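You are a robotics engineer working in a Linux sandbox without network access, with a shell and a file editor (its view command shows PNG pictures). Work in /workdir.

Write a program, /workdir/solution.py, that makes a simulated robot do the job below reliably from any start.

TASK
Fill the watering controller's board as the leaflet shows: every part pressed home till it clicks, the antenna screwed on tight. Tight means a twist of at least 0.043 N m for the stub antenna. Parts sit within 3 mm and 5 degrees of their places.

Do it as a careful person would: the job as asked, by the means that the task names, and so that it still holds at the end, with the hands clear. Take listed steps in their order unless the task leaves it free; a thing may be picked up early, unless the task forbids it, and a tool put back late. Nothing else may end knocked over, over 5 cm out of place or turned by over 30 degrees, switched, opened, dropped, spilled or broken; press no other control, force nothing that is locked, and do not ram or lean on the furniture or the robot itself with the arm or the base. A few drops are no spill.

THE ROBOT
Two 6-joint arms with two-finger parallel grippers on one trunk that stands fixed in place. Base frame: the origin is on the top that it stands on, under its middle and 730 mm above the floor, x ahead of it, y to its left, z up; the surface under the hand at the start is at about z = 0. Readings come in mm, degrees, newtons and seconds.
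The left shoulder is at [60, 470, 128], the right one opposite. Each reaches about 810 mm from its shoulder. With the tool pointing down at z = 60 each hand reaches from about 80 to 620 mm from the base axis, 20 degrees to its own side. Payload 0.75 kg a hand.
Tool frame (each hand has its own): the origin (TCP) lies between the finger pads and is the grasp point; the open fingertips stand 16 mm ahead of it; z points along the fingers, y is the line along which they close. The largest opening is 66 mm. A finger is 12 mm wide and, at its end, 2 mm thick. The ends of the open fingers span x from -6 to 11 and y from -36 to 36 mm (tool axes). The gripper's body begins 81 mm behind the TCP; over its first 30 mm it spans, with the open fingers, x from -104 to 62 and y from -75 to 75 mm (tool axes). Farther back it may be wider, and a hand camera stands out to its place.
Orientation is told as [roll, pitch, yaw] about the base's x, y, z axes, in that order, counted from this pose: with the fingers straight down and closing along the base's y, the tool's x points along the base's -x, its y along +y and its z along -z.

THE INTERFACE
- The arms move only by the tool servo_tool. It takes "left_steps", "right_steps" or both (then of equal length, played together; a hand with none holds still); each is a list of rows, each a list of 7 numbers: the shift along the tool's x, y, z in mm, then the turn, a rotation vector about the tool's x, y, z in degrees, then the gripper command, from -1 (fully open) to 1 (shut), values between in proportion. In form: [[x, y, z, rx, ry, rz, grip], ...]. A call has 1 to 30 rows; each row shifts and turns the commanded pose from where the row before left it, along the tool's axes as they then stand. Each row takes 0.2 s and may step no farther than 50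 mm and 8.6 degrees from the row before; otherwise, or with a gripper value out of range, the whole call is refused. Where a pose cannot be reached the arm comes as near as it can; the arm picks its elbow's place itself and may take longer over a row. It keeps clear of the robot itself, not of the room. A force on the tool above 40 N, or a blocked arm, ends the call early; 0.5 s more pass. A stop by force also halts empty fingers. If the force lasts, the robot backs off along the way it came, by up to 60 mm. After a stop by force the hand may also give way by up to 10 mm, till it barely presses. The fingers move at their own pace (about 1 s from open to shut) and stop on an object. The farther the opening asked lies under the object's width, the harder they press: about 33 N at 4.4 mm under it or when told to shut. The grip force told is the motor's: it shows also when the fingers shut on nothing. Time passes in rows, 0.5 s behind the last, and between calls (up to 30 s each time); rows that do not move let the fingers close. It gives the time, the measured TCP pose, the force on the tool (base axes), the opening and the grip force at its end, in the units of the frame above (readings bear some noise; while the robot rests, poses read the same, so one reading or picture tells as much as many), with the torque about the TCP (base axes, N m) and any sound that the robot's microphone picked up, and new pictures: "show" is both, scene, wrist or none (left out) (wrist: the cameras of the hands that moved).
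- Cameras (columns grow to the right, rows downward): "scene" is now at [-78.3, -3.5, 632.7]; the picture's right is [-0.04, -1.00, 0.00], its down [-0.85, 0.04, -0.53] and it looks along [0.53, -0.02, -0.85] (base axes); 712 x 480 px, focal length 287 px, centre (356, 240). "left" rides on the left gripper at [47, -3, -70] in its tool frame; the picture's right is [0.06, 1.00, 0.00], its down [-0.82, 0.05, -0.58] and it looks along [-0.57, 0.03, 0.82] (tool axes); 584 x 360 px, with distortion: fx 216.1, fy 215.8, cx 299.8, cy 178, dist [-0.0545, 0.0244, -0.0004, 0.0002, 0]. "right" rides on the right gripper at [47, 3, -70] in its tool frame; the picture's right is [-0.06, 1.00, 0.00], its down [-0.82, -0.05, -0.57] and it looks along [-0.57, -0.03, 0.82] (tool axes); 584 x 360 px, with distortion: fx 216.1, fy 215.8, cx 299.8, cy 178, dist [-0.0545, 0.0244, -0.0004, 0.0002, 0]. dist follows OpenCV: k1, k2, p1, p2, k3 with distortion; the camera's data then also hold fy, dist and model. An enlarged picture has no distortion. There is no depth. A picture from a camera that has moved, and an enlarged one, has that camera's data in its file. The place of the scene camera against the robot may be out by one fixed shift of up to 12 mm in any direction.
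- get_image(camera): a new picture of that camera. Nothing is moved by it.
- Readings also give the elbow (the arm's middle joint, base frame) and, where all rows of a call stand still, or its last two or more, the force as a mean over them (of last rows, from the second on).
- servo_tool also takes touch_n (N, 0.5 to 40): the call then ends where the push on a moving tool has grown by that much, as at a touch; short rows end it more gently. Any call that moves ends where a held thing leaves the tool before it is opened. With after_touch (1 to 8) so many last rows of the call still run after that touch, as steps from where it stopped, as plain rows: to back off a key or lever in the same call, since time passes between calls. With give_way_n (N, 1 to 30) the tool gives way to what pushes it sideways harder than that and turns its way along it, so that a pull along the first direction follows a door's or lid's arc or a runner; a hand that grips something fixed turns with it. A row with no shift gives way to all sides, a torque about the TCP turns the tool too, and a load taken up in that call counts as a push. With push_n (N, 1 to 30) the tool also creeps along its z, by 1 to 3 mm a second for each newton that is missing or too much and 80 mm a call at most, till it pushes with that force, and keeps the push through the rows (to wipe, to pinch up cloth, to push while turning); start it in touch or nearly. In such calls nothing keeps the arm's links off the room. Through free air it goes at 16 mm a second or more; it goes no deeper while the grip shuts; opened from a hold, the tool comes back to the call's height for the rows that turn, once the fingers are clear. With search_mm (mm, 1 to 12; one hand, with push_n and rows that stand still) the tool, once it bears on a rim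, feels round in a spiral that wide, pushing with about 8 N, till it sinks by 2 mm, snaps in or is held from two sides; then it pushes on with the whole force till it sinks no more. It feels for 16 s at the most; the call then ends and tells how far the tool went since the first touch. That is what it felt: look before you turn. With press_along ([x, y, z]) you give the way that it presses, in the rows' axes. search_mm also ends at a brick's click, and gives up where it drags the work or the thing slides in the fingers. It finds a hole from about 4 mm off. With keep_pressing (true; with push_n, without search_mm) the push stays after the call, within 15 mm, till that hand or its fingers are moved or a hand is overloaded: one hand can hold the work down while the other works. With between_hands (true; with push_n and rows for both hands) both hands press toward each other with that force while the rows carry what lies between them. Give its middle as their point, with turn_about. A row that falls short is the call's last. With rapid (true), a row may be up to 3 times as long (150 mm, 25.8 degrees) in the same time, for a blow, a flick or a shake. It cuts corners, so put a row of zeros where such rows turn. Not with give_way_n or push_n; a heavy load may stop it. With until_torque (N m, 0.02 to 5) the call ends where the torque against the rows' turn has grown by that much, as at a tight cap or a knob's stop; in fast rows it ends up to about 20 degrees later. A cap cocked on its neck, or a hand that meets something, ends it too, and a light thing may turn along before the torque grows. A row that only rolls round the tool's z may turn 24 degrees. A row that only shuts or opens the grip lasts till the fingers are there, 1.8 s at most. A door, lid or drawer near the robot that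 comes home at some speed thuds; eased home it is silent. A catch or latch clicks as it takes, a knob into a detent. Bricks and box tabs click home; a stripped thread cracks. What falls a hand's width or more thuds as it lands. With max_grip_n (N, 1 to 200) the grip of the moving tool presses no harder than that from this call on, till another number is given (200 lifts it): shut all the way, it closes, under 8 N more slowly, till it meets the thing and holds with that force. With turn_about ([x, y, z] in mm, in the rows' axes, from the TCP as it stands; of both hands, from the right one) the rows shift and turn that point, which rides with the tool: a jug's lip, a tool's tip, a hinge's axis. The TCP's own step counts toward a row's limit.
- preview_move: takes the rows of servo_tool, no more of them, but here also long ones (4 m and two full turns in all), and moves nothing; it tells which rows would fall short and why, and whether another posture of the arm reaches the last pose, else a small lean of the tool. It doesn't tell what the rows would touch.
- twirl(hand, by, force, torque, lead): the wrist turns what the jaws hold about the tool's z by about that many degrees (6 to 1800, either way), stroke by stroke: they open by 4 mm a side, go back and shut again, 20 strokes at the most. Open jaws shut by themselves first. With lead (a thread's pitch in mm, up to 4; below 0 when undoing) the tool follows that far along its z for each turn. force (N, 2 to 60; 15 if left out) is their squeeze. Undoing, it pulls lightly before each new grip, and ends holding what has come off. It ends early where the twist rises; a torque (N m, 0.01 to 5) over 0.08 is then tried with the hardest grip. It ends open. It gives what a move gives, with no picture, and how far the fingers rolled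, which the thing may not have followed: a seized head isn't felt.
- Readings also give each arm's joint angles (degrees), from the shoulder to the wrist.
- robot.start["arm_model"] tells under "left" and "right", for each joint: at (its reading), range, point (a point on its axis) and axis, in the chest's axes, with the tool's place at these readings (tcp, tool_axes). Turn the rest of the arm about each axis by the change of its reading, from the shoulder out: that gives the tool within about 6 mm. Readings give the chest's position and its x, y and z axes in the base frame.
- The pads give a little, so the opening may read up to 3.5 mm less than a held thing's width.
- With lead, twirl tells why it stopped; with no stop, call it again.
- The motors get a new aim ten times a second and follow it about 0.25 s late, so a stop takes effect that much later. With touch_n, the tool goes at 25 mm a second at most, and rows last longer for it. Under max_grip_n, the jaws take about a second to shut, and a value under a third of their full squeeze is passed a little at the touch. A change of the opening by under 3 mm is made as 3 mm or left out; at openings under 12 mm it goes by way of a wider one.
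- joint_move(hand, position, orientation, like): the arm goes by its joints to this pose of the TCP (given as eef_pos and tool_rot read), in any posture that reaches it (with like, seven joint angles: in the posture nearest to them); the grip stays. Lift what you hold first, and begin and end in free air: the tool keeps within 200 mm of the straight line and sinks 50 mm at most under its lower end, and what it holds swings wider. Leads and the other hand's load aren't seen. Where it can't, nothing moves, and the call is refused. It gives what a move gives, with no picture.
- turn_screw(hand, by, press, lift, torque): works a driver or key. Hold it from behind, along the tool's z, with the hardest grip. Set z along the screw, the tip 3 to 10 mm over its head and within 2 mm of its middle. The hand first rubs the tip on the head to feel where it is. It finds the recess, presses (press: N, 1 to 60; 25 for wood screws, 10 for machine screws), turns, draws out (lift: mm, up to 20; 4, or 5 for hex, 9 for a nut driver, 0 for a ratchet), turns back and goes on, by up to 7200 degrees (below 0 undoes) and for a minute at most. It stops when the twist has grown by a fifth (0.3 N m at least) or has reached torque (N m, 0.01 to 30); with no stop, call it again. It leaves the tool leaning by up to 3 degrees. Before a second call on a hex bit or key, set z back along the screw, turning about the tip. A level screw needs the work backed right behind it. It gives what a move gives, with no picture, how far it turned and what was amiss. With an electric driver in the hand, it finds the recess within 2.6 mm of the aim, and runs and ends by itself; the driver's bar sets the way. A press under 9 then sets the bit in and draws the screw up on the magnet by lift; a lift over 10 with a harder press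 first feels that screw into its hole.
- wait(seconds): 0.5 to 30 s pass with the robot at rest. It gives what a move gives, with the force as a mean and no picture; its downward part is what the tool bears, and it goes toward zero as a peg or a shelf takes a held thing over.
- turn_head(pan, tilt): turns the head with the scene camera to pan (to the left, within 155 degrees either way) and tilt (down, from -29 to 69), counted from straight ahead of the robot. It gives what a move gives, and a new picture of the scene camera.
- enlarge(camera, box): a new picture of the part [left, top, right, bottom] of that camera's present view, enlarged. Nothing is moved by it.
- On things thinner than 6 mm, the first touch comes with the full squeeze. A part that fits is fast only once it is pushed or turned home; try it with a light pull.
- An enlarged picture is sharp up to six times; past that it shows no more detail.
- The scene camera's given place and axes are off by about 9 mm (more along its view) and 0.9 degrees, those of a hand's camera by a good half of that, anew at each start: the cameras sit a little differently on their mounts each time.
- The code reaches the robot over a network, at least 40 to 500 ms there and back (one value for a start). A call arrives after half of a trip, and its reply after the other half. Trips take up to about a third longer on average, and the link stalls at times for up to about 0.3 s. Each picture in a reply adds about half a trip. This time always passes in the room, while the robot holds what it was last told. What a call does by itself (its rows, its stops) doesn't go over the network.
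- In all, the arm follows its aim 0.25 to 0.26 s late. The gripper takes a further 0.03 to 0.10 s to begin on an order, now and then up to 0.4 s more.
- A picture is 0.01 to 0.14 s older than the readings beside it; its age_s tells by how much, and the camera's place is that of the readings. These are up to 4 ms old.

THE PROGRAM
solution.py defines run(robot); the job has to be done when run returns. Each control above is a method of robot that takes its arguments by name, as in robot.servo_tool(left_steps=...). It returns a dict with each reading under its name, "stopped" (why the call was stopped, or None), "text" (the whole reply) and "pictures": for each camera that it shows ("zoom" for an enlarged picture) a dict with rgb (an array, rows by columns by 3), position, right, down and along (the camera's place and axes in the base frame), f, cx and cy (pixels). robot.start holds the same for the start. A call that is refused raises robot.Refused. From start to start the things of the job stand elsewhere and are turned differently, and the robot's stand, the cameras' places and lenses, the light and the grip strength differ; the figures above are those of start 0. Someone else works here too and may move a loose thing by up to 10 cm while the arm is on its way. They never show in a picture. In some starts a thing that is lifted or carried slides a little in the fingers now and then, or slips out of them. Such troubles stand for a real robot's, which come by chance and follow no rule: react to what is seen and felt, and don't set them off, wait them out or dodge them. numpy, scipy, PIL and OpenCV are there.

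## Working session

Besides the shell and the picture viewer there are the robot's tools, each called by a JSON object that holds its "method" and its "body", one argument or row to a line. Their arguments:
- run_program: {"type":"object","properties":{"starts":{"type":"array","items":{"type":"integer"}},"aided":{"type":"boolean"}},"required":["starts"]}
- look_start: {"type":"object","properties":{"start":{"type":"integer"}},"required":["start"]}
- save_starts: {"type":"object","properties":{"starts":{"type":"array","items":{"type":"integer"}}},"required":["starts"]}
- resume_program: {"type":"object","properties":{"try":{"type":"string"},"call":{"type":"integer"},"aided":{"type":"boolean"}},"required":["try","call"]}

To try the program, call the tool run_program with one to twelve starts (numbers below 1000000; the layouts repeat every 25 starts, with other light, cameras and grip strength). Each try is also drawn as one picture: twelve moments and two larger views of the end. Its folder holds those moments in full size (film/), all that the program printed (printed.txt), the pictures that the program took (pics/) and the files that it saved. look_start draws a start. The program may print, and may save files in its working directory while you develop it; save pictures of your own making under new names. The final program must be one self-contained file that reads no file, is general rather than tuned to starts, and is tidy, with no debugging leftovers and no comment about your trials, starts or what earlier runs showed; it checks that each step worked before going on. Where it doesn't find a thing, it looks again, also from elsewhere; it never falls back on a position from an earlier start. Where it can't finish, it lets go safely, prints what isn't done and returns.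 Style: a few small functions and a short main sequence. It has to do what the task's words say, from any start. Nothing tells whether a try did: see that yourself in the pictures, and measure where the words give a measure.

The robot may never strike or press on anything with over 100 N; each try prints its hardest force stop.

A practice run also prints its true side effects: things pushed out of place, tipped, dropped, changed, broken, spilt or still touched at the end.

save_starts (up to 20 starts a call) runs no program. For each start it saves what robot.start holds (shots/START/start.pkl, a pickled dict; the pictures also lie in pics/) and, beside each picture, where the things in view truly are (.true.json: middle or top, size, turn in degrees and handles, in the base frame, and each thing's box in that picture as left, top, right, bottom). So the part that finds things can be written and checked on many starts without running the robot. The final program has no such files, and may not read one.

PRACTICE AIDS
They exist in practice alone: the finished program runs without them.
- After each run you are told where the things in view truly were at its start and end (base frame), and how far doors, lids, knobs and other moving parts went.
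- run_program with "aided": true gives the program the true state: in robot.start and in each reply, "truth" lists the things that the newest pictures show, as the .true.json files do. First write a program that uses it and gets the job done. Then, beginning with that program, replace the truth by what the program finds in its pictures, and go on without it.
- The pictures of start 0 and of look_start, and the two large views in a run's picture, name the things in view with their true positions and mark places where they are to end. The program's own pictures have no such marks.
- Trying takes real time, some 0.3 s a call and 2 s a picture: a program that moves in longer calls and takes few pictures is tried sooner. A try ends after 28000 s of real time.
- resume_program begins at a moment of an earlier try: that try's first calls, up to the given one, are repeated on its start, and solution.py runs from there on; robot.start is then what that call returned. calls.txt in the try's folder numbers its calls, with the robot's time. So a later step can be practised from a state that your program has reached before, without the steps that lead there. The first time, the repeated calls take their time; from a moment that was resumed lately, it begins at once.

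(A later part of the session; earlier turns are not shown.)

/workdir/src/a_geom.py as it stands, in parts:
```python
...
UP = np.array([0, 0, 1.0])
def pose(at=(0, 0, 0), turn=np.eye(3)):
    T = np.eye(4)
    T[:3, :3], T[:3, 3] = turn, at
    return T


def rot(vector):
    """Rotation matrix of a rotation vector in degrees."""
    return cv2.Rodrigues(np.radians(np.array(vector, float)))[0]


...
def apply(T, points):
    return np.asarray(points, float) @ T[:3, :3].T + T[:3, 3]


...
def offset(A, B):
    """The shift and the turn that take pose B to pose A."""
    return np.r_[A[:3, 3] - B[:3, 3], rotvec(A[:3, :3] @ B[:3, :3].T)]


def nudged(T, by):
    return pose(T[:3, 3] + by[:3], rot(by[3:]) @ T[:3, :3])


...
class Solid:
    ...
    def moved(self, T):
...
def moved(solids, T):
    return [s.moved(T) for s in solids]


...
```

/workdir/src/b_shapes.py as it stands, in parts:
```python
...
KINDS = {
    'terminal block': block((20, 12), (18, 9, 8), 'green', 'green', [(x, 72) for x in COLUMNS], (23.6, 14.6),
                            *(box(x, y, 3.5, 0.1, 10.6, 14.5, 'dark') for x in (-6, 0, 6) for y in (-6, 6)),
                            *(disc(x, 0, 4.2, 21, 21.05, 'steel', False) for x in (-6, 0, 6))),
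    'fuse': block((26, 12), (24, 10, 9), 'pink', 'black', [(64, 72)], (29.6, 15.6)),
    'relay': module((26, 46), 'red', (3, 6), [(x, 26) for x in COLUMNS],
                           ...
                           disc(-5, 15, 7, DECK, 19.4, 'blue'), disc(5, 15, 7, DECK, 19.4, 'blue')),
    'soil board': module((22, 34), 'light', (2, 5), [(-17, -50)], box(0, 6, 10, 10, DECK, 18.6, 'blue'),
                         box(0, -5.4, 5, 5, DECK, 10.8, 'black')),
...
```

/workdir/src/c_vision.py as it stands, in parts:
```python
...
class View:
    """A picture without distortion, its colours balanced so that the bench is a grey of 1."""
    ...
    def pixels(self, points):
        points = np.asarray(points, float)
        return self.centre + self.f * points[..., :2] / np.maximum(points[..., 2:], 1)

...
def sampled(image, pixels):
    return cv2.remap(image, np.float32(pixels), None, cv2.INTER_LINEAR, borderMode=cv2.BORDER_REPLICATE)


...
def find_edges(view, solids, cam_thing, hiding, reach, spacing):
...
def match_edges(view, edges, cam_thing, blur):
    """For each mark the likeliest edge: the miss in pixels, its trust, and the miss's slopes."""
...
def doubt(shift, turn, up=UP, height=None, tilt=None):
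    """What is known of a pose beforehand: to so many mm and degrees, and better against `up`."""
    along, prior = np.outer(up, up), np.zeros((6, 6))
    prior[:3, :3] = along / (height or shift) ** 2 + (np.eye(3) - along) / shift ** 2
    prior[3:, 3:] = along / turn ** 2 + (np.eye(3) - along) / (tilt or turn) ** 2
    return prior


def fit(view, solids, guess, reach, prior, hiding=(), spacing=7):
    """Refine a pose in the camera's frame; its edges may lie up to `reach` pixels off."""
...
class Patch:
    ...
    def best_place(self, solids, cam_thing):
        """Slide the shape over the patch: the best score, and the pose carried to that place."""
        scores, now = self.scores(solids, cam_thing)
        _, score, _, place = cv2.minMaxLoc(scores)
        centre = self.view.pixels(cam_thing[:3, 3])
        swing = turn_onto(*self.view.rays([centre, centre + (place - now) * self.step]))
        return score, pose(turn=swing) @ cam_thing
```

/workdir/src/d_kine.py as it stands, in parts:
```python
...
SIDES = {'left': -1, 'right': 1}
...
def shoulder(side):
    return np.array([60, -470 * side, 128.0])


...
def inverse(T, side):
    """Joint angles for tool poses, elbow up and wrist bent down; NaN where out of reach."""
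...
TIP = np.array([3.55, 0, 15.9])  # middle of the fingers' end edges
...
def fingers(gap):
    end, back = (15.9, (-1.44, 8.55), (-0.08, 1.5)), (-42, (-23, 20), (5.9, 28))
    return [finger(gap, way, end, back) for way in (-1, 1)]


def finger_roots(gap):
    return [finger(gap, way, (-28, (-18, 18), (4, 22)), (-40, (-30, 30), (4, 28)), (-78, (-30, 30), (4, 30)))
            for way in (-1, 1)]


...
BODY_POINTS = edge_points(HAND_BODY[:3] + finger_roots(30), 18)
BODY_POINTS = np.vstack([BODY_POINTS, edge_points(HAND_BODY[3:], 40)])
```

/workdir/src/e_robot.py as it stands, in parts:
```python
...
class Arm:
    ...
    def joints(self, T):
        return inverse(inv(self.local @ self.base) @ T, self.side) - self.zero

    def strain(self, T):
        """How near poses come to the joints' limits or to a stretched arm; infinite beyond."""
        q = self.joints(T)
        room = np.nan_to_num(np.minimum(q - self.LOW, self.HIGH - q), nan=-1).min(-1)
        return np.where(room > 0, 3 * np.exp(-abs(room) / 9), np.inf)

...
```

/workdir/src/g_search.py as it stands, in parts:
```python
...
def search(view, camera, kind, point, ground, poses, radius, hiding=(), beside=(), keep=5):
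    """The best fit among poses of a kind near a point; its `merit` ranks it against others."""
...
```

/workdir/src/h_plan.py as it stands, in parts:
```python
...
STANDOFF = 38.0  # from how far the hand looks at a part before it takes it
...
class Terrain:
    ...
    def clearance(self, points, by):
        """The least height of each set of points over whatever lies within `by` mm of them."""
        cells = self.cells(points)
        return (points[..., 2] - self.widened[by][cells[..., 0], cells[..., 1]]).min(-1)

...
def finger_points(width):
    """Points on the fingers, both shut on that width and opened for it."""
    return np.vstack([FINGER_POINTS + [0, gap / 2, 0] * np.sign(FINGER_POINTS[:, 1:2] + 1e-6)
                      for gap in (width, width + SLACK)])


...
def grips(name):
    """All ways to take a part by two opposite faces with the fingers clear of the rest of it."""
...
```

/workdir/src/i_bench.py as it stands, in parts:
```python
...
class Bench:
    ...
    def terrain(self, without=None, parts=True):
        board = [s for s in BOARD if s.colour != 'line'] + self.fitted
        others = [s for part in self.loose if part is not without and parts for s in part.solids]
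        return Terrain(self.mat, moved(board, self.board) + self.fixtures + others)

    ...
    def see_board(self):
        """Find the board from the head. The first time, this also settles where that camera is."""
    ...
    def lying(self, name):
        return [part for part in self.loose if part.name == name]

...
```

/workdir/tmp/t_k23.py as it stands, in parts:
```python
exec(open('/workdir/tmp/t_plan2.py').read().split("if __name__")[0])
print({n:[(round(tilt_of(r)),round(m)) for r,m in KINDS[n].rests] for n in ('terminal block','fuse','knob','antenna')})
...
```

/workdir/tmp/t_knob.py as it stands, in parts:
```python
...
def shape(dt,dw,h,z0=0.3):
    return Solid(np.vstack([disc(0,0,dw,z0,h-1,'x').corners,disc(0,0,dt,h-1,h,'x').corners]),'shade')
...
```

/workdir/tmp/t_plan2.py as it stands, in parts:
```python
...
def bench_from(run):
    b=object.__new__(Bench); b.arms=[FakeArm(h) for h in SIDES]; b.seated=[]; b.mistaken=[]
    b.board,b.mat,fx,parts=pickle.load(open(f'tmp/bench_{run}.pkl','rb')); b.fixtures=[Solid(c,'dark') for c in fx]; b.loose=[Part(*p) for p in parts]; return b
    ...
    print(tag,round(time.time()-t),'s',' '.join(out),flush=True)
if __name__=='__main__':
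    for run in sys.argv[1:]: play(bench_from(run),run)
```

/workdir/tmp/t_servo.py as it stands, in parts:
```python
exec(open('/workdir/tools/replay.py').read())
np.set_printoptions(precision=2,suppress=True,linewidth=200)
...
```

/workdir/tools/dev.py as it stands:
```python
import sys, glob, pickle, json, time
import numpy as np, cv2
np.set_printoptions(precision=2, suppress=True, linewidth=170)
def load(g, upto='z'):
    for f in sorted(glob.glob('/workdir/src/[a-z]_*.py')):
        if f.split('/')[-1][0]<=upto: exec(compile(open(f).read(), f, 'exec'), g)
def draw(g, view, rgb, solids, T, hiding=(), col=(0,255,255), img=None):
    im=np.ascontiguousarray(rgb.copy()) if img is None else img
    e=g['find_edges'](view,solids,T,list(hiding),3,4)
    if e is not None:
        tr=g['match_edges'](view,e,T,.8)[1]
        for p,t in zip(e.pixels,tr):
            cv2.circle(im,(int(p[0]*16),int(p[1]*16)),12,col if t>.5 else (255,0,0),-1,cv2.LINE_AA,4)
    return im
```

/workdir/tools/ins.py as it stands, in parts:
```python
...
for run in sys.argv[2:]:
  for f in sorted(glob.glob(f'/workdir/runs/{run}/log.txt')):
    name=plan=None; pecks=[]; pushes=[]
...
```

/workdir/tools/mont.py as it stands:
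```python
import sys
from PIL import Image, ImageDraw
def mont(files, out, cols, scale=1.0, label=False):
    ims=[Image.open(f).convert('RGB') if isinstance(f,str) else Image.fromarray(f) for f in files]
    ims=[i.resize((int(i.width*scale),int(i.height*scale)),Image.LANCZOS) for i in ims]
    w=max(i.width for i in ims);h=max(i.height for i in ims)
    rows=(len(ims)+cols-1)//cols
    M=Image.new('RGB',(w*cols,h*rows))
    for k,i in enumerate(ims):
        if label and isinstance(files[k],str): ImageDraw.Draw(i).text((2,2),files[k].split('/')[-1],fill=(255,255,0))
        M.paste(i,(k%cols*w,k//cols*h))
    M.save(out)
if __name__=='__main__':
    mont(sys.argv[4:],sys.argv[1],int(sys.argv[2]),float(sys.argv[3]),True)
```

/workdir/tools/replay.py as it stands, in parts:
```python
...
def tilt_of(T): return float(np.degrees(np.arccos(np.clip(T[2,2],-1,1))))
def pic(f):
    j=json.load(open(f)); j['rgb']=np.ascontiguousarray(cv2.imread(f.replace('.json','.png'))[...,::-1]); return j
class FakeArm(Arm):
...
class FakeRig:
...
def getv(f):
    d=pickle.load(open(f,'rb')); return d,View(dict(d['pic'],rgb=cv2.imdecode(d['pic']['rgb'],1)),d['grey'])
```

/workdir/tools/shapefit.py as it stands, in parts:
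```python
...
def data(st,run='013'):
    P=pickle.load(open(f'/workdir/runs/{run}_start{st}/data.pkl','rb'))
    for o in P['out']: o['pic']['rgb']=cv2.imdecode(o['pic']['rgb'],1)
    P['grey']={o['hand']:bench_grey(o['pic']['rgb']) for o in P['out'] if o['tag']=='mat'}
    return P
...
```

View /workdir/tmp/m.png

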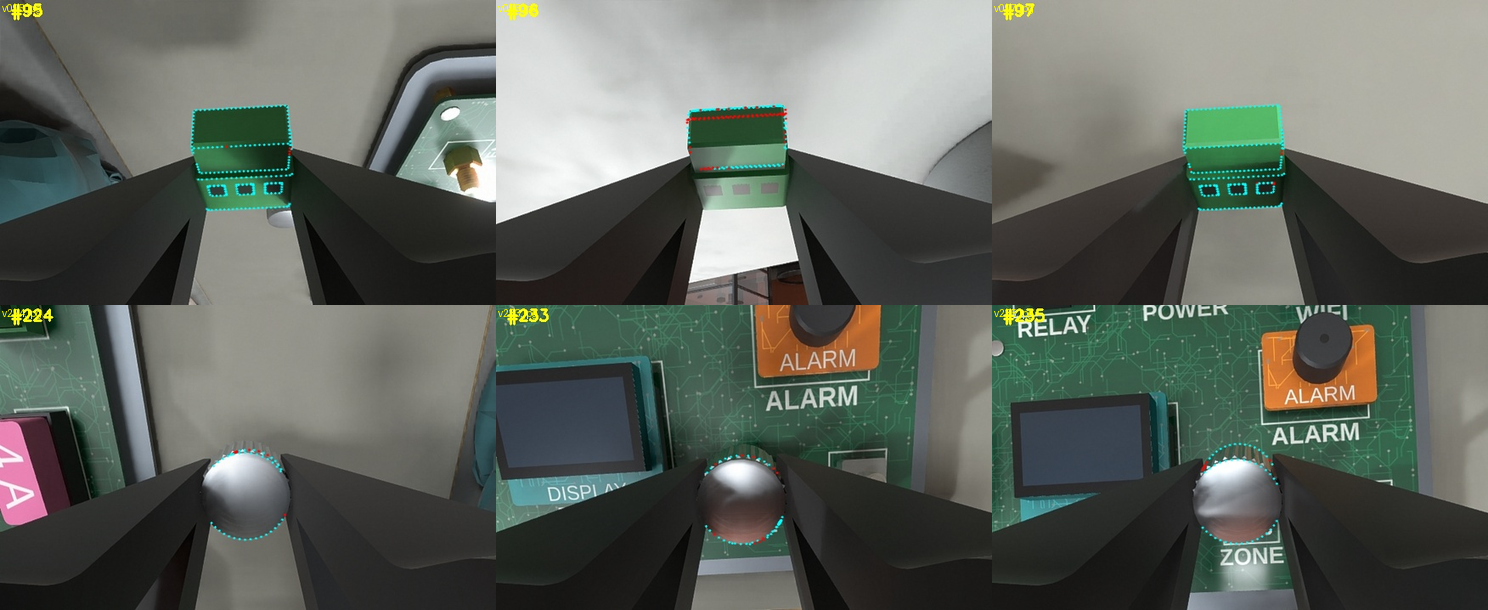

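```bash
cd /workdir && export OMP_NUM_THREADS=1 && cat > tmp/t_held.py <<'E'
exec(open('/workdir/tools/replay.py').read())
np.set_printoptions(precision=1,suppress=True,linewidth=200)
def chains(run):
    cur=None
    for l in open(f'runs/{run}/log.txt'):
        w=l.split()
        if len(w)>2 and w[2]=='plan': hand,g=w[3],w[4]
        if len(w)>2 and w[2]=='gripped':
            if cur and cur[2]: yield cur
            cur=(hand,g,[])
        if len(w)>2 and w[2]=='held' and cur: cur[2].append((int(w[0]),int(w[-1][1:]),np.array(re.findall(r'\[(.*)\]',l)[0].split(),float)))
    if cur and cur[2]: yield cur
def cases(runs):
  for run in runs:
    for hand,g,ch in chains(run):
        views=[]
        for c,n,off in ch:
            d,v=getv(f'runs/{run}/v{n:03d}.pkl'); cam,mount,gap=d['cams'][hand]
            if not views: held=nudged(mount@d['pose'],-off)
            views.append((c,n,v,mount,gap))
        yield run,d['name'],g,held,views
def hyp(view,kind,mount,held,hiding,angle,patch=None):
    guess=inv(mount)@pose(TIP,rot([0,angle,0]))@pose(-TIP)@held
    if patch: guess=patch.best_place(kind.solids,guess)[1]
    return fit(view,kind.solids,guess,14,doubt(3,0.4,mount[1,:3],1,1),hiding)
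if __name__=='__main__':
  for run,name,g,held,views in cases(sys.argv[2:]):
    if not re.search(sys.argv[1],name): continue
    kind=KINDS[name]; out=[]
    for c,n,v,mount,gap in views[:3]:
        hiding=moved(fingers(gap+1)+finger_roots(gap),inv(mount))
        fs=[hyp(v,kind,mount,held,hiding,a) for a in (0,-10,10)]
        o=offset(mount@fs[0].pose,held)
        out.append(f"{fs[0].score:.2f}/{fs[1].score:.2f}/{fs[2].score:.2f} {o[[0,2,4]]}".replace('0.','.').replace('  ',' '))
    print(run[-2:],views[0][1],name[:4],g,' | '.join(out))
E
python tmp/t_held.py 'term|fuse|knob' 019_start35 019_start36 019_start39 019_start44
```

```text
35 2 term 196 .92/.58/.73 [-.9 -.6 .1] | .89/.53/.73 [-.9 -.5 .1]
35 5 term 186 .71/.50/.87 [ .7 -1. -.1] | .65/.42/.91 [ 1.2 -1.6 -. ] | .72/.50/.89 [ 1.2 -1.4 .1]
35 24 term 221 .76/.49/.55 [ .4 -3.6 .1] | .86/.61/.69 [ .7 -4.2 .2]
35 27 term 76 .53/.29/.91 [ .2 -1.6 -.1] | .69/.48/.89 [ 1.4 -3.2 . ] | .63/.48/.89 [ 1.4 -3.4 -. ]
35 36 term 221 .90/.58/.66 [ .1 -.5 .1] | .93/.60/.66 [ .2 -.7 .1]
35 39 term 150 .76/.57/.79 [ . -.2 . ] | .84/.65/.84 [-.2 .3 -. ] | .76/.61/.80 [-.3 .5 .1]
35 46 term 365 .90/.59/.65 [-.2 -.2 . ] | .84/.57/.64 [-.2 -.4 . ]
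35 55 term 76 .54/.30/.91 [-.7 -.9 -.1] | .69/.50/.84 [ .3 -2.3 . ] | .64/.50/.86 [ .3 -2.1 . ]
35 74 term 169 .89/.65/.60 [-.4 -.1 . ] | .80/.60/.57 [-.1 -.8 .1] | .81/.64/.56 [ . -1.  .1]
35 87 term 59 .88/.66/.59 [.2 . .1] | .71/.58/.58 [-.1 .3 . ] | .80/.61/.57 [ .3 -.3 .1]
35 95 term 26 .90/.64/.65 [ .2 -.6 .3] | .61/.38/.40 [ .1 -.5 .2] | .88/.62/.63 [ .2 -.7 .4]
35 103 term 76 .68/.47/.59 [-.6 -.6 . ] | .83/.55/.66 [-.5 -.9 -.2] | .75/.53/.71 [-.5 -1. -.1]
35 110 fuse 581 .85/.79/.81 [. . .] | .83/.75/.78 [-.1 .3 . ]
35 113 fuse 155 .65/.35/.80 [-.7 -.6 .1] | .84/.53/.83 [-.4 -1.4 .1] | .83/.58/.84 [-.3 -1.4 .2]
35 120 fuse 47 .87/.64/.63 [-.4 .2 .1] | .89/.71/.68 [-.3 -.  .1] | .91/.71/.70 [-.3 -.  .1]
35 224 knob 1372 .64/.61/.46 [-.6 -1.1 -.1] | .66/.47/.54 [-.7 -1.1 . ] | .70/.42/.55 [-.7 -1.2 . ]
36 2 term 225 .84/.42/.63 [ .5 -2.  .2] | .91/.52/.68 [ .8 -2.5 .3]
36 5 term 76 .62/.25/.84 [-.7 -.9 . ] | .77/.59/.85 [-.3 -1.7 . ] | .76/.61/.86 [-.2 -1.8 . ]
36 13 term 191 .88/.57/.62 [-.1 -.5 .1] | .87/.63/.65 [ . -1.1 -.1] | .88/.66/.53 [ .1 -1.2 -. ]
36 20 term 138 .89/.79/.60 [ .4 -1.1 . ] | .90/.81/.58 [ . -.4 -.1]
36 23 term 76 .76/.50/.73 [ .9 -.6 .1] | .78/.58/.72 [ 1.1 -1.3 -. ] | .72/.54/.73 [ 1.2 -1.4 . ]
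36 30 term 138 .83/.68/.60 [-.5 .3 -. ] | .80/.68/.62 [-.5 .4 -. ]
36 33 term 150 .84/.60/.70 [ . -.5 .1] | .84/.60/.63 [-.1 -.2 -. ] | .78/.57/.57 [-.2 .1 .1]
36 42 term 63 .88/.75/.57 [ 1.1 -1.9 .3] | .74/.68/.65 [ 1.1 -1.9 .2] | .81/.68/.61 [ 1.3 -2.3 .3]
36 51 fuse 365 .81/.75/.74 [-.2 -.4 -. ] | .88/.83/.81 [-.3 -.2 -. ]
36 54 fuse 155 .81/.43/.50 [ .1 .1 -.1] | .75/.35/.82 [ .4 -.4 -. ] | .72/.47/.82 [ .3 -.3 . ]
39 2 term 28 .90/.82/.58 [-.8 1.  .1] | .88/.78/.59 [-.8 1.  . ]
39 5 term 186 .79/.58/.60 [-.3 -.2 -.1] | .81/.56/.73 [-.1 -.5 -. ] | .78/.54/.76 [-.1 -.4 -. ]
39 18 term 151 .82/.61/.83 [ .3 -.6 -. ] | .86/.63/.85 [ .1 -.2 -. ] | .84/.63/.80 [ .1 -.1 -.1]
39 25 term 136 .81/.61/.57 [-.3 .2 -.1] | .88/.70/.64 [-.2 .2 -.1]
39 28 term 76 .82/.55/.60 [-.4 -.7 -.1] | .79/.63/.60 [-.3 -.9 -.1] | .74/.53/.66 [-.3 -.9 -.1]
39 38 term 81 .85/.57/.54 [ .2 .3 -.1] | .89/.60/.60 [ .3 . -.1] | .86/.67/.56 [ .4 -.2 -.2]
39 47 term 75 .54/.37/.81 [-.1 .3 .1] | .55/.38/.82 [-.1 .2 .1]
39 50 term 185 .71/.52/.62 [-.3 -.5 -.1] | .77/.69/.56 [-1.5 .6 -.2] | .67/.34/.54 [-1.3 .2 -.2]
44 2 term 81 .76/.50/.52 [-.5 -.5 -. ] | .76/.59/.66 [-.2 -1.2 . ] | .85/.58/.72 [-.6 -.8 -.2]
44 7 term 28 .88/.74/.61 [-.4 -1.  .1] | .84/.71/.57 [-.2 -1.4 .1]
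44 12 term 59 .87/.64/.56 [.5 .7 . ] | .77/.54/.50 [ .3 .9 -. ] | .78/.58/.45 [ .5 .7 -. ]
44 31 term 196 .84/.54/.53 [-.2 -.1 .1] | .89/.60/.60 [-.2 -.1 .1]
44 34 term 186 .82/.47/.75 [-.1 .2 . ] | .72/.56/.83 [ .1 -.2 . ] | .59/.49/.87 [ .5 -1.1 -. ]
44 41 term 81 .85/.56/.56 [-.4 -.7 . ] | .87/.58/.66 [-.3 -1. -.1] | .59/.40/.30 [-.4 -1. -.2]
44 46 term 76 .64/.41/.82 [-.8 -1.2 -.1] | .69/.49/.90 [ . -2.3 -. ] | .68/.53/.90 [ .1 -2.5 -.1]
```

```bash
cd /workdir && export OMP_NUM_THREADS=1 && cat > tmp/t_held2.py <<'E'
import sys; sys.argv=['x']
exec(open('/workdir/tmp/t_held.py').read().split("if __name__")[0])
want={('35',5),('35',27),('35',55),('39',47),('39',28),('35',103)}
ims=[[],[],[]]
for run,name,g,held,views in cases(['019_start35','019_start39']):
    c,n,v,mount,gap=views[0]
    if (run[-2:],n) not in want: continue
    kind=KINDS[name]; hiding=moved(fingers(gap+1)+finger_roots(gap),inv(mount))
    for k,a in enumerate((None,0,10)):
        f=hyp(v,kind,mount,held,hiding,a or 0)
        p=v.pixels(apply(inv(mount)@held,kind.middle)).astype(int); x0,y0=p[0]-65,p[1]-55
        im=cv2.resize(np.uint8(255*(v.picture['rgb'][y0:y0+110,x0:x0+130]/255)**.7),None,fx=2,fy=2,interpolation=cv2.INTER_CUBIC)
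        if a is not None:
            e=find_edges(v,kind.solids,f.pose,hiding,3,5)
            for q,t in zip(e.pixels,match_edges(v,e,f.pose,.8)[1]): cv2.circle(im,tuple(np.int32((q-[x0,y0]+.25)*32)),14,(0,255,255) if t>.5 else (255,0,0),-1,cv2.LINE_AA,4)
        cv2.putText(im,f'{run[-2:]}#{n} {a} {f.score:.2f}',(3,14),0,.5,(255,255,0),1); ims[k].append(im)
mont(sum(ims,[]),'tmp/m.png',6)
E
python tmp/t_held2.py
```

```text
(no output)
```

View /workdir/tmp/m.png

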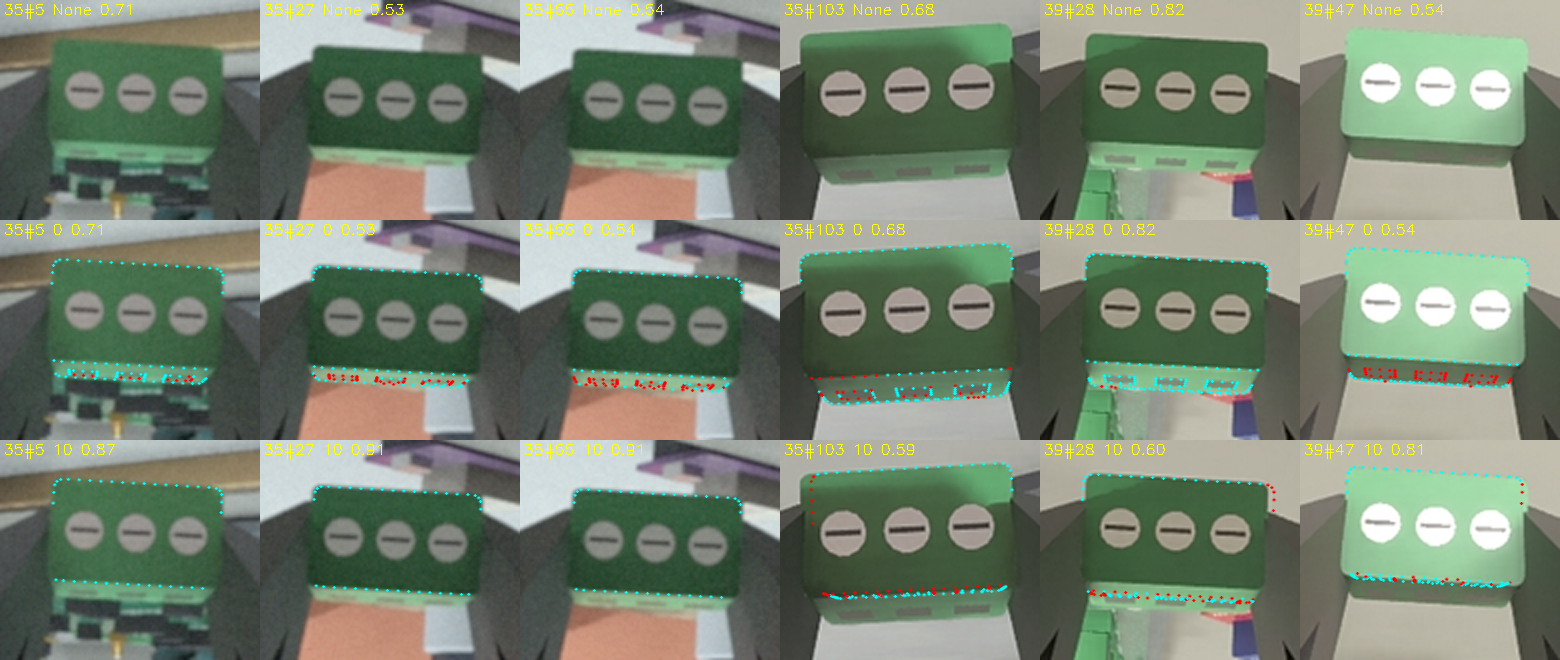

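```bash
cd /workdir && export OMP_NUM_THREADS=1 && cat > tmp/t_foot.py <<'E'
exec(open('/workdir/tools/replay.py').read())
fs=sorted(glob.glob('runs/019_start32/pics/*.json'),key=lambda f:int(f.split('/')[-1].split('_')[0]))
log=open('runs/019_start32/log.txt').read()
print(re.findall('calibrated.*',log))
r=FakeRig('019_start32'); b=object.__new__(Bench); b.rig=r; b.arms=[FakeArm(h) for h in SIDES]
b.camera=b.board=b.mat=b.fell_at=None; b.loose,b.seated,b.fixtures,b.mistaken=[],[],[],[]
p=pic(r.q[0]); b.see_board(); ims=[]
for k,side in ((0,-1),(2,1)):
    v=View(pic(r.q[k]),r.greys['scene'])
    g=np.dstack(np.meshgrid(np.arange(150,-150,-.6),np.arange(200,-100,-.6)))[...,::-1]
    pts=np.dstack([g,np.full(g.shape[:2],20.)])+shoulder(side)*[1,1,0]
    im=sampled(np.uint8(255*(v.picture['rgb']/255)**.6),v.pixels(apply(inv(b.camera),pts)))
    for rr in (50,102,118): cv2.circle(im,(250,333),int(rr/.6),(255,255,0),1)
    ims.append(im)
mont(ims,'tmp/m.png',2)
E
python tmp/t_foot.py; cat > tmp/t_no.py <<'E'
exec(open('/workdir/tmp/t_plan2.py').read().split("if __name__")[0])
np.set_printoptions(precision=1,suppress=True,linewidth=200)
for run,name,n,hand in (('019_start39','fuse',57,'right'),('019_start32','soil board',89,'left')):
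    b=bench_from(run); part=b.lying(name)[0]
    d,v=getv(f'runs/{run}/v{n:03d}.pkl'); part.pose=d['cams'][hand][0]@d['pose']
    print(name,part.middle,apply(inv(b.mat),part.middle),part.pose[2,:3]*57.3)
    b.loose=[p for p in b.loose if list(KINDS).index(p.name)>=list(KINDS).index(name)]
    t=b.terrain(part); arm=[a for a in b.arms if a.hand==hand][0]; rows=[]
    for k,g in enumerate(grips(name)):
        T=part.pose@g.pose
        if T[2,2]<-.45:
            s=max(arm.strain(T),arm.strain(T@pose(-STANDOFF*UP)),arm.strain(pose(STANDOFF*UP)@T))
            rows.append((k,round(g.width),round(180-tilt_of(T)),float(s),t.clearance(apply(T,BODY_POINTS),10),t.clearance(apply(T,finger_points(g.width)),2),arm.joints(T)))
    rows.sort(key=lambda r:-(min(r[4]-4,r[5]-1,0)-10*np.isinf(r[3])))
    print(len(rows),sum(np.isfinite(r[3]) for r in rows))
    for r in rows[:40:4]: print(r[:3],np.array(r[3:6]),r[6])
E
python tmp/t_no.py
```

```text
['calibrated left [14.5 12.5  2.3  0.9 -0.   0.4 -0.2 -1.3  1.8 -3.6  4.3  7.1  0.2 -0.3 -0.2] 0.68', 'calibrated left [15.5 11.8  1.3  0.8 -0.   0.2  0.  -0.8  1.7 -3.7  4.1  7.1  0.1 -0.2 -0.2] 0.97', 'calibrated right [11.4  8.5  1.4 -1.9 -0.4  0.5  3.8  1.3 -3.7  0.6  2.3  9.1  0.1 -0.1  0.3] 0.72']
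fuse [ 198.6 -383.2   16.2] [ 300.4 -164.7    5.3] [-29.6 -42.6 -24.3]
167 80
(355, 26, 42) [0.5 6.3 0.3] [ 55.8   8.3 136.4 -19.1  74.9  33.8]
(354, 26, 42) [ 0.5  5.4 -0.6] [ 55.8   8.4 136.6 -19.2  74.7  33.9]
(351, 26, 37) [ 0.9 10.  -1.3] [ 59.4   1.6 142.4 -22.9  68.1  37.6]
(537, 21, 42) [ 2.   8.8 -1.7] [-11.1  -0.6 149.4  35.2  65.5 -12.8]
(108, 26, 37) [ 1.  -3.7  0.9] [  60.4    0.1  143.2  -22.2   69.1 -142.2]
(402, 21, 59) [ 2.6 -4.9 -4.4] [-10.7  15.3 139.6  31.6  79.7 165.3]
(359, 26, 49) [ 0.3 -6.   0.6] [ 52.5  15.1 130.9 -16.1  81.6  31.3]
(400, 21, 59) [ 2.6 -6.3 -5. ] [-10.4  15.5 140.   31.9  79.2 165.1]
(96, 26, 57) [ 0.4 -7.2 -1.3] [  49.7   20.7  127.2  -13.2   88.  -150.2]
(407, 21, 50) [ inf  5.6 -1.1] [-11.5   6.5 144.7  33.   73.3 166.4]
soil board [148.7 370.8  11.3] [-376.5 -184.9    0.3] [49.9  0.5 28.1]
222 64
(455, 34, 59) [  2.3 -10.7 -18.1] [   8.    16.6  139.5   24.    80.9 -168.4]
(262, 34, 59) [  0.6 -38.1 -18.7] [  7.7  18.3 139.   23.8  79.9  11. ]
(259, 34, 49) [  0.9 -72.6 -17.6] [  9.9   9.6 142.6  22.9  74.5  14.5]
(458, 34, 49) [  1.5 -76.5 -78.1] [  10.6    8.   143.5   23.4   75.  -164.9]
(131, 10, 63) [  1.3 -85.2 -20.7] [103.9  16.7 145.2 -29.7  78.2  68.6]
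(655, 22, 63) [  1.2 -86.7  -6.8] [101.9  17.7 145.  -31.6  77.2  68.5]
(652, 22, 63) [  1.3 -90.8  -8.7] [101.4  17.9 145.5 -32.1  76.5  68.8]
(460, 34, 39) [   1.6  -81.9 -100.4] [  14.5   -0.6  147.6   22.4   68.8 -160.2]
(466, 34, 29) [   2.4  -77.3 -102.9] [  19.4   -9.6  150.9   20.    63.9 -153.2]
(250, 34, 29) [   2.2  -80.8 -104.2] [ 18.3  -7.9 150.2  19.6  63.2  25.7]
```

View /workdir/tmp/m.png

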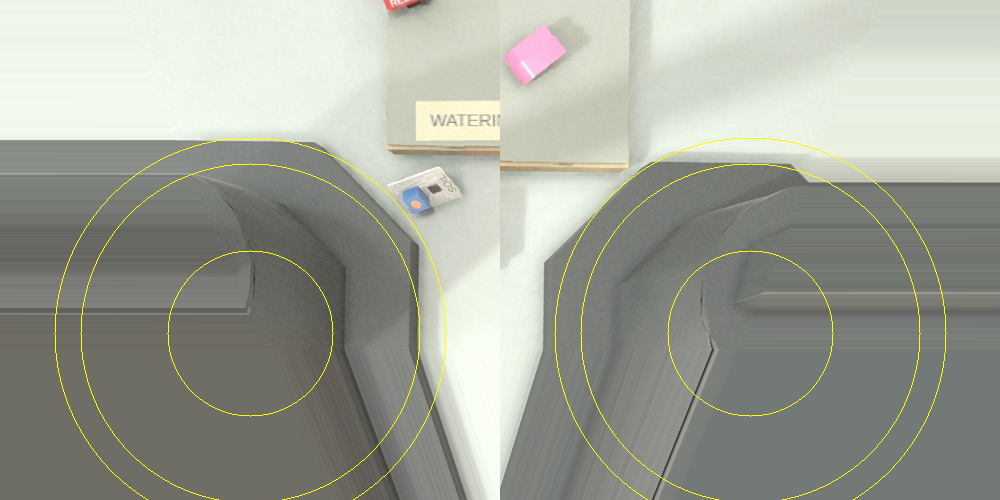

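```bash
cd /workdir && head -c 600 truth_all.txt; echo; grep -l preview exp/*.py; ls runs | tr '\n' ' ' | cut -c1-900
```

```text
--- 0
  alarm buzzer         [280.0, -312.0, 21.0] [32.0, 22.0, 20.0] 159.0 0 [11.0, 31.0] 
  carrier board        [329.0, -65.0, 26.0] [286.0, 200.0, 30.0] -90.0 0 [11.0, 41.0] 
  display module       [184.0, -115.0, 9.0] [46.0, 38.0, 17.0] 28.0 7 [-2.0, 20.0] 
  main controller      [268.0, 130.0, 20.0] [34.0, 60.0, 18.0] -89.0 0 [11.0, 29.0] 
  power module         [334.0, -260.0, 23.0] [24.0, 42.0, 23.0] -88.0 0 [11.0, 34.0] 
  soil sensor board    [316.0, 196.0, 21.0] [22.0, 34.0, 19.0] 29.0 0 [11.0, 30.0] 
  terminal block       [458.0, -22.0, 17.0] [20.0, 12.0, 21.0] -71.0 90 [11.0, 23.
exp/e15.py
002_start1 004_start0 005_start0 006_start0 007_start0 007_start12 007_start23 008_start0 008_start2 008_start4 008_start8 009_start1 009_start3 010_start1 011_start1 012_start3 013_start0 013_start12 013_start13 013_start17 013_start18 013_start23 013_start4 013_start5 014_start26 014_start28 015_start21 015_start6 015_start9 016_start1 016_start23 016_start6 016_start9 017_start1 018_start1 019_start32 019_start35 019_start36 019_start39 019_start41 019_start44 
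```

```bash
cd /workdir && python - <<'E'
import re,numpy as np
for blk in open('truth_all.txt').read().split('--- ')[1:]:
    L=blk.split('\n'); out=[]
    for l in L[1:]:
        m=re.match(r'\s+(.*?)\s+\[(.*?)\]',l)
        if m:
            p=np.array(m[2].split(','),float); r=np.hypot(p[0]-60,abs(p[1])-470)
            if r<175: out.append(f'{m[1][:8]}{p[:2].astype(int).tolist()} r{r:.0f}')
    if out: print(L[0],*out)
E
grep -n -B3 -A14 preview exp/e15.py | head -50; grep -i -E "preview|probe|self" runs/015_start21/log.txt | head -30 | cut -c1-200
```

```text
1 timer bo[189, 380] r157
2 valve re[164, 362] r150
3 timer bo[137, 326] r163
6 valve re[197, 362] r174
7 display [113, -310] r169 soil sen[133, 359] r133
10 valve re[181, 386] r147
11 soil sen[152, 355] r147
15 valve re[215, 426] r161
16 valve re[137, 324] r165
20 display [178, -375] r151
22 soil sen[186, 398] r145
21-            if not np.isfinite(arm.strain(Ts[0])): continue
22-            Ts=[forward(arm.aim,arm.side)]+Ts
23-            rows=[[*map(float,offset(inv(a)@b,np.eye(4))),-1.] for a,b in zip(Ts,Ts[1:])]
24:            try: r=arm.rig.call('preview_move',**{arm.hand+'_steps':rows}); out['prev'].append((arm.side,Ts[1:],r['text']))
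25-            except Trouble as t: note('x',t)
26-    pickle.dump(out,open('data.pkl','wb'))
```

```bash
cd /workdir && export OMP_NUM_THREADS=1 && sed -n 12,22p exp/e15.py && cat > tmp/t_prev.py <<'E'
exec(open('/workdir/tools/replay.py').read())
import collections
np.set_printoptions(precision=0,suppress=True,linewidth=200)
P=sum([pickle.load(open(f,'rb'))['prev'] for f in glob.glob('runs/015_*/data.pkl')],[])
print(len(P)); c=collections.Counter(re.sub(r'[\d.]+','N',t)[:260] for s,T,t in P)
for k,n in c.most_common(6): print(n,k)
E
python tmp/t_prev.py
```

```text
            for k in [.33]*9+[-.33]*12+[1]*4+[-2.3,-.3,-.3,2.3,.3,.3]:
                arm.lead(band*k); rec.append((arm.aim,arm.q))
            arm.rig.call('wait',seconds=3); rec.append((arm.aim,arm.q))
            out['hyst'].append((arm.hand,band,rec))
        bench.park()
        for n in range(40):
            az=rng.uniform(-20,90); d=rot([0,0,arm.side*az])[:,0]; h=rng.uniform(15,70)
            R=rot(rot([0,0,rng.uniform(0,360)])[:,0]*rng.uniform(0,45)*(n%2))@rot([0,0,rng.uniform(0,360)])@DOWN
            Ts=[pose(shoulder(arm.side)*[1,1,0]+d*r+h*UP,R) for r in np.arange(340,100,-8.5)]
            if not np.isfinite(arm.strain(Ts[0])): continue
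            Ts=[forward(arm.aim,arm.side)]+Ts
229
26 right hand would fall short: row N, N, N, N, N, N, N, N (row N: the arm would meet the robot's body; short by N mm and N degrees; no clear posture reaches the last pose from here)
25 left hand would fall short: row N, N, N, N, N, N, N, N (row N: the arm would meet the robot's body; short by N mm and N degrees; no clear posture reaches the last pose from here)
20 right hand would fall short: row N, N, N, N, N, N, N, N, N (row N: the arm would meet the robot's body; short by N mm and N degrees; no clear posture reaches the last pose from here)
19 right hand would fall short: row N, N, N, N, N, N, N (row N: the arm would meet the robot's body; short by N mm and N degrees; no clear posture reaches the last pose from here)
18 left hand would fall short: row N, N, N, N, N, N, N, N, N (row N: the arm would meet the robot's body; short by N mm and N degrees; no clear posture reaches the last pose from here)
16 left hand would fall short: row N, N, N, N, N, N, N (row N: the arm would meet the robot's body; short by N mm and N degrees; no clear posture reaches the last pose from here)
```

```bash
cd /workdir && export OMP_NUM_THREADS=1 && cat >> tmp/t_prev.py <<'E'
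print('---')
pts=np.vstack([BODY_POINTS,finger_points(53)])
ok=[];bad=[]
for s,Ts,t in P:
    m=re.search(r'row (\d+): ([^;]*);',t)
    n=int(m[1])-1 if m else len(Ts)
    if n>1: ok.append((s,Ts[n-1]))
    if m and 'body' in m[2] and n>0: bad.append((s,Ts[n]))
def rz(s,T):
    p=apply(T,pts)-shoulder(s)*[1,1,0]; return np.hypot(p[:,0],p[:,1]),p[:,2]
bands=[0,20,40,60,80,100,120,140,160,190,230]
M=lambda S:np.array([[ (r[(z>a)&(z<=b)].min() if ((z>a)&(z<=b)).any() else 999) for a,b in zip(bands,bands[1:])] for r,z in (rz(*x) for x in S)])
mo=M(ok); print(bands); print(np.sort(mo,0)[[0,2,6]])
lim=np.sort(mo,0)[1]; mb=M(bad)
for (s,T),m in list(zip(bad,mb))[:0]: pass
q3=np.array([inverse(T,s)[2] for s,T in bad]); print('q3 bad',np.sort(q3)[::12]); print('q3 ok',np.sort([inverse(T,s)[2] for s,T in ok])[::12])
print('tcp r ok',np.sort([norm((T[:3,3]-shoulder(s))[:2]) for s,T in ok])[:60:4])
k=np.argsort([norm((T[:3,3]-shoulder(s))[:2]) for s,T in ok])[:8]
for i in k: s,T=ok[i]; print(inverse(T,s),T[2,3].round(),mo[i])
E
python tmp/t_prev.py | sed -n '/---/,$p'
```

```text
---
[0, 20, 40, 60, 80, 100, 120, 140, 160, 190, 230]
[[ 98. 101. 105.  99.  70.  48.  30.  26.  22.  64.]
 [106. 106. 107. 101.  73.  58.  43.  37.  49.  69.]
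 [119. 112. 110. 104.  79.  70.  65.  55.  65.  75.]]
q3 bad [136. 143. 148. 150. 151. 151. 152. 152. 153. 153. 154. 154. 154. 156. 156. 158. 160. 162.]
q3 ok [135. 142. 147. 148. 149. 150. 150. 151. 151. 152. 152. 153. 153. 154. 155. 157. 158. 161.]
tcp r ok [111. 128. 136. 136. 136. 136. 136. 144. 144. 144. 144. 153. 153. 153. 153.]
[ 93. -10. 151.  -4.  64.  15.] 18.0 [ 98. 101. 105.  99.  97.  79.  88. 145. 130. 146.]
[ 77.   1. 139.  -7.  82. 175.] 49.0 [999. 109. 110. 119. 125. 132. 149. 148. 115. 108.]
[  6. -29. 152.   0.  66.  -4.] 58.0 [999. 999. 117. 117. 109. 104.  74.  76.  79. 108.]
[ 18. -10. 145.  13.  76. 139.] 53.0 [999. 125. 119. 118. 116. 110. 113. 110.  80.  82.]
[  9. -10. 148.   2.  66. 169.] 28.0 [120. 121. 122. 115. 118. 127. 122.  73.  65. 160.]
[ 57. -16. 151.   4.  63. -32.] 30.0 [128. 106. 107. 104. 100.  87.  94. 114. 125. 136.]
[ 64.   5. 142. -13.  77.  14.] 29.0 [103. 108. 119. 123. 133. 115. 120. 135. 182. 210.]
[ 86. -31. 158.  -0.  52.   9.] 33.0 [125. 122. 118. 104.  70.  70.  70. 164.  92.  92.]
```

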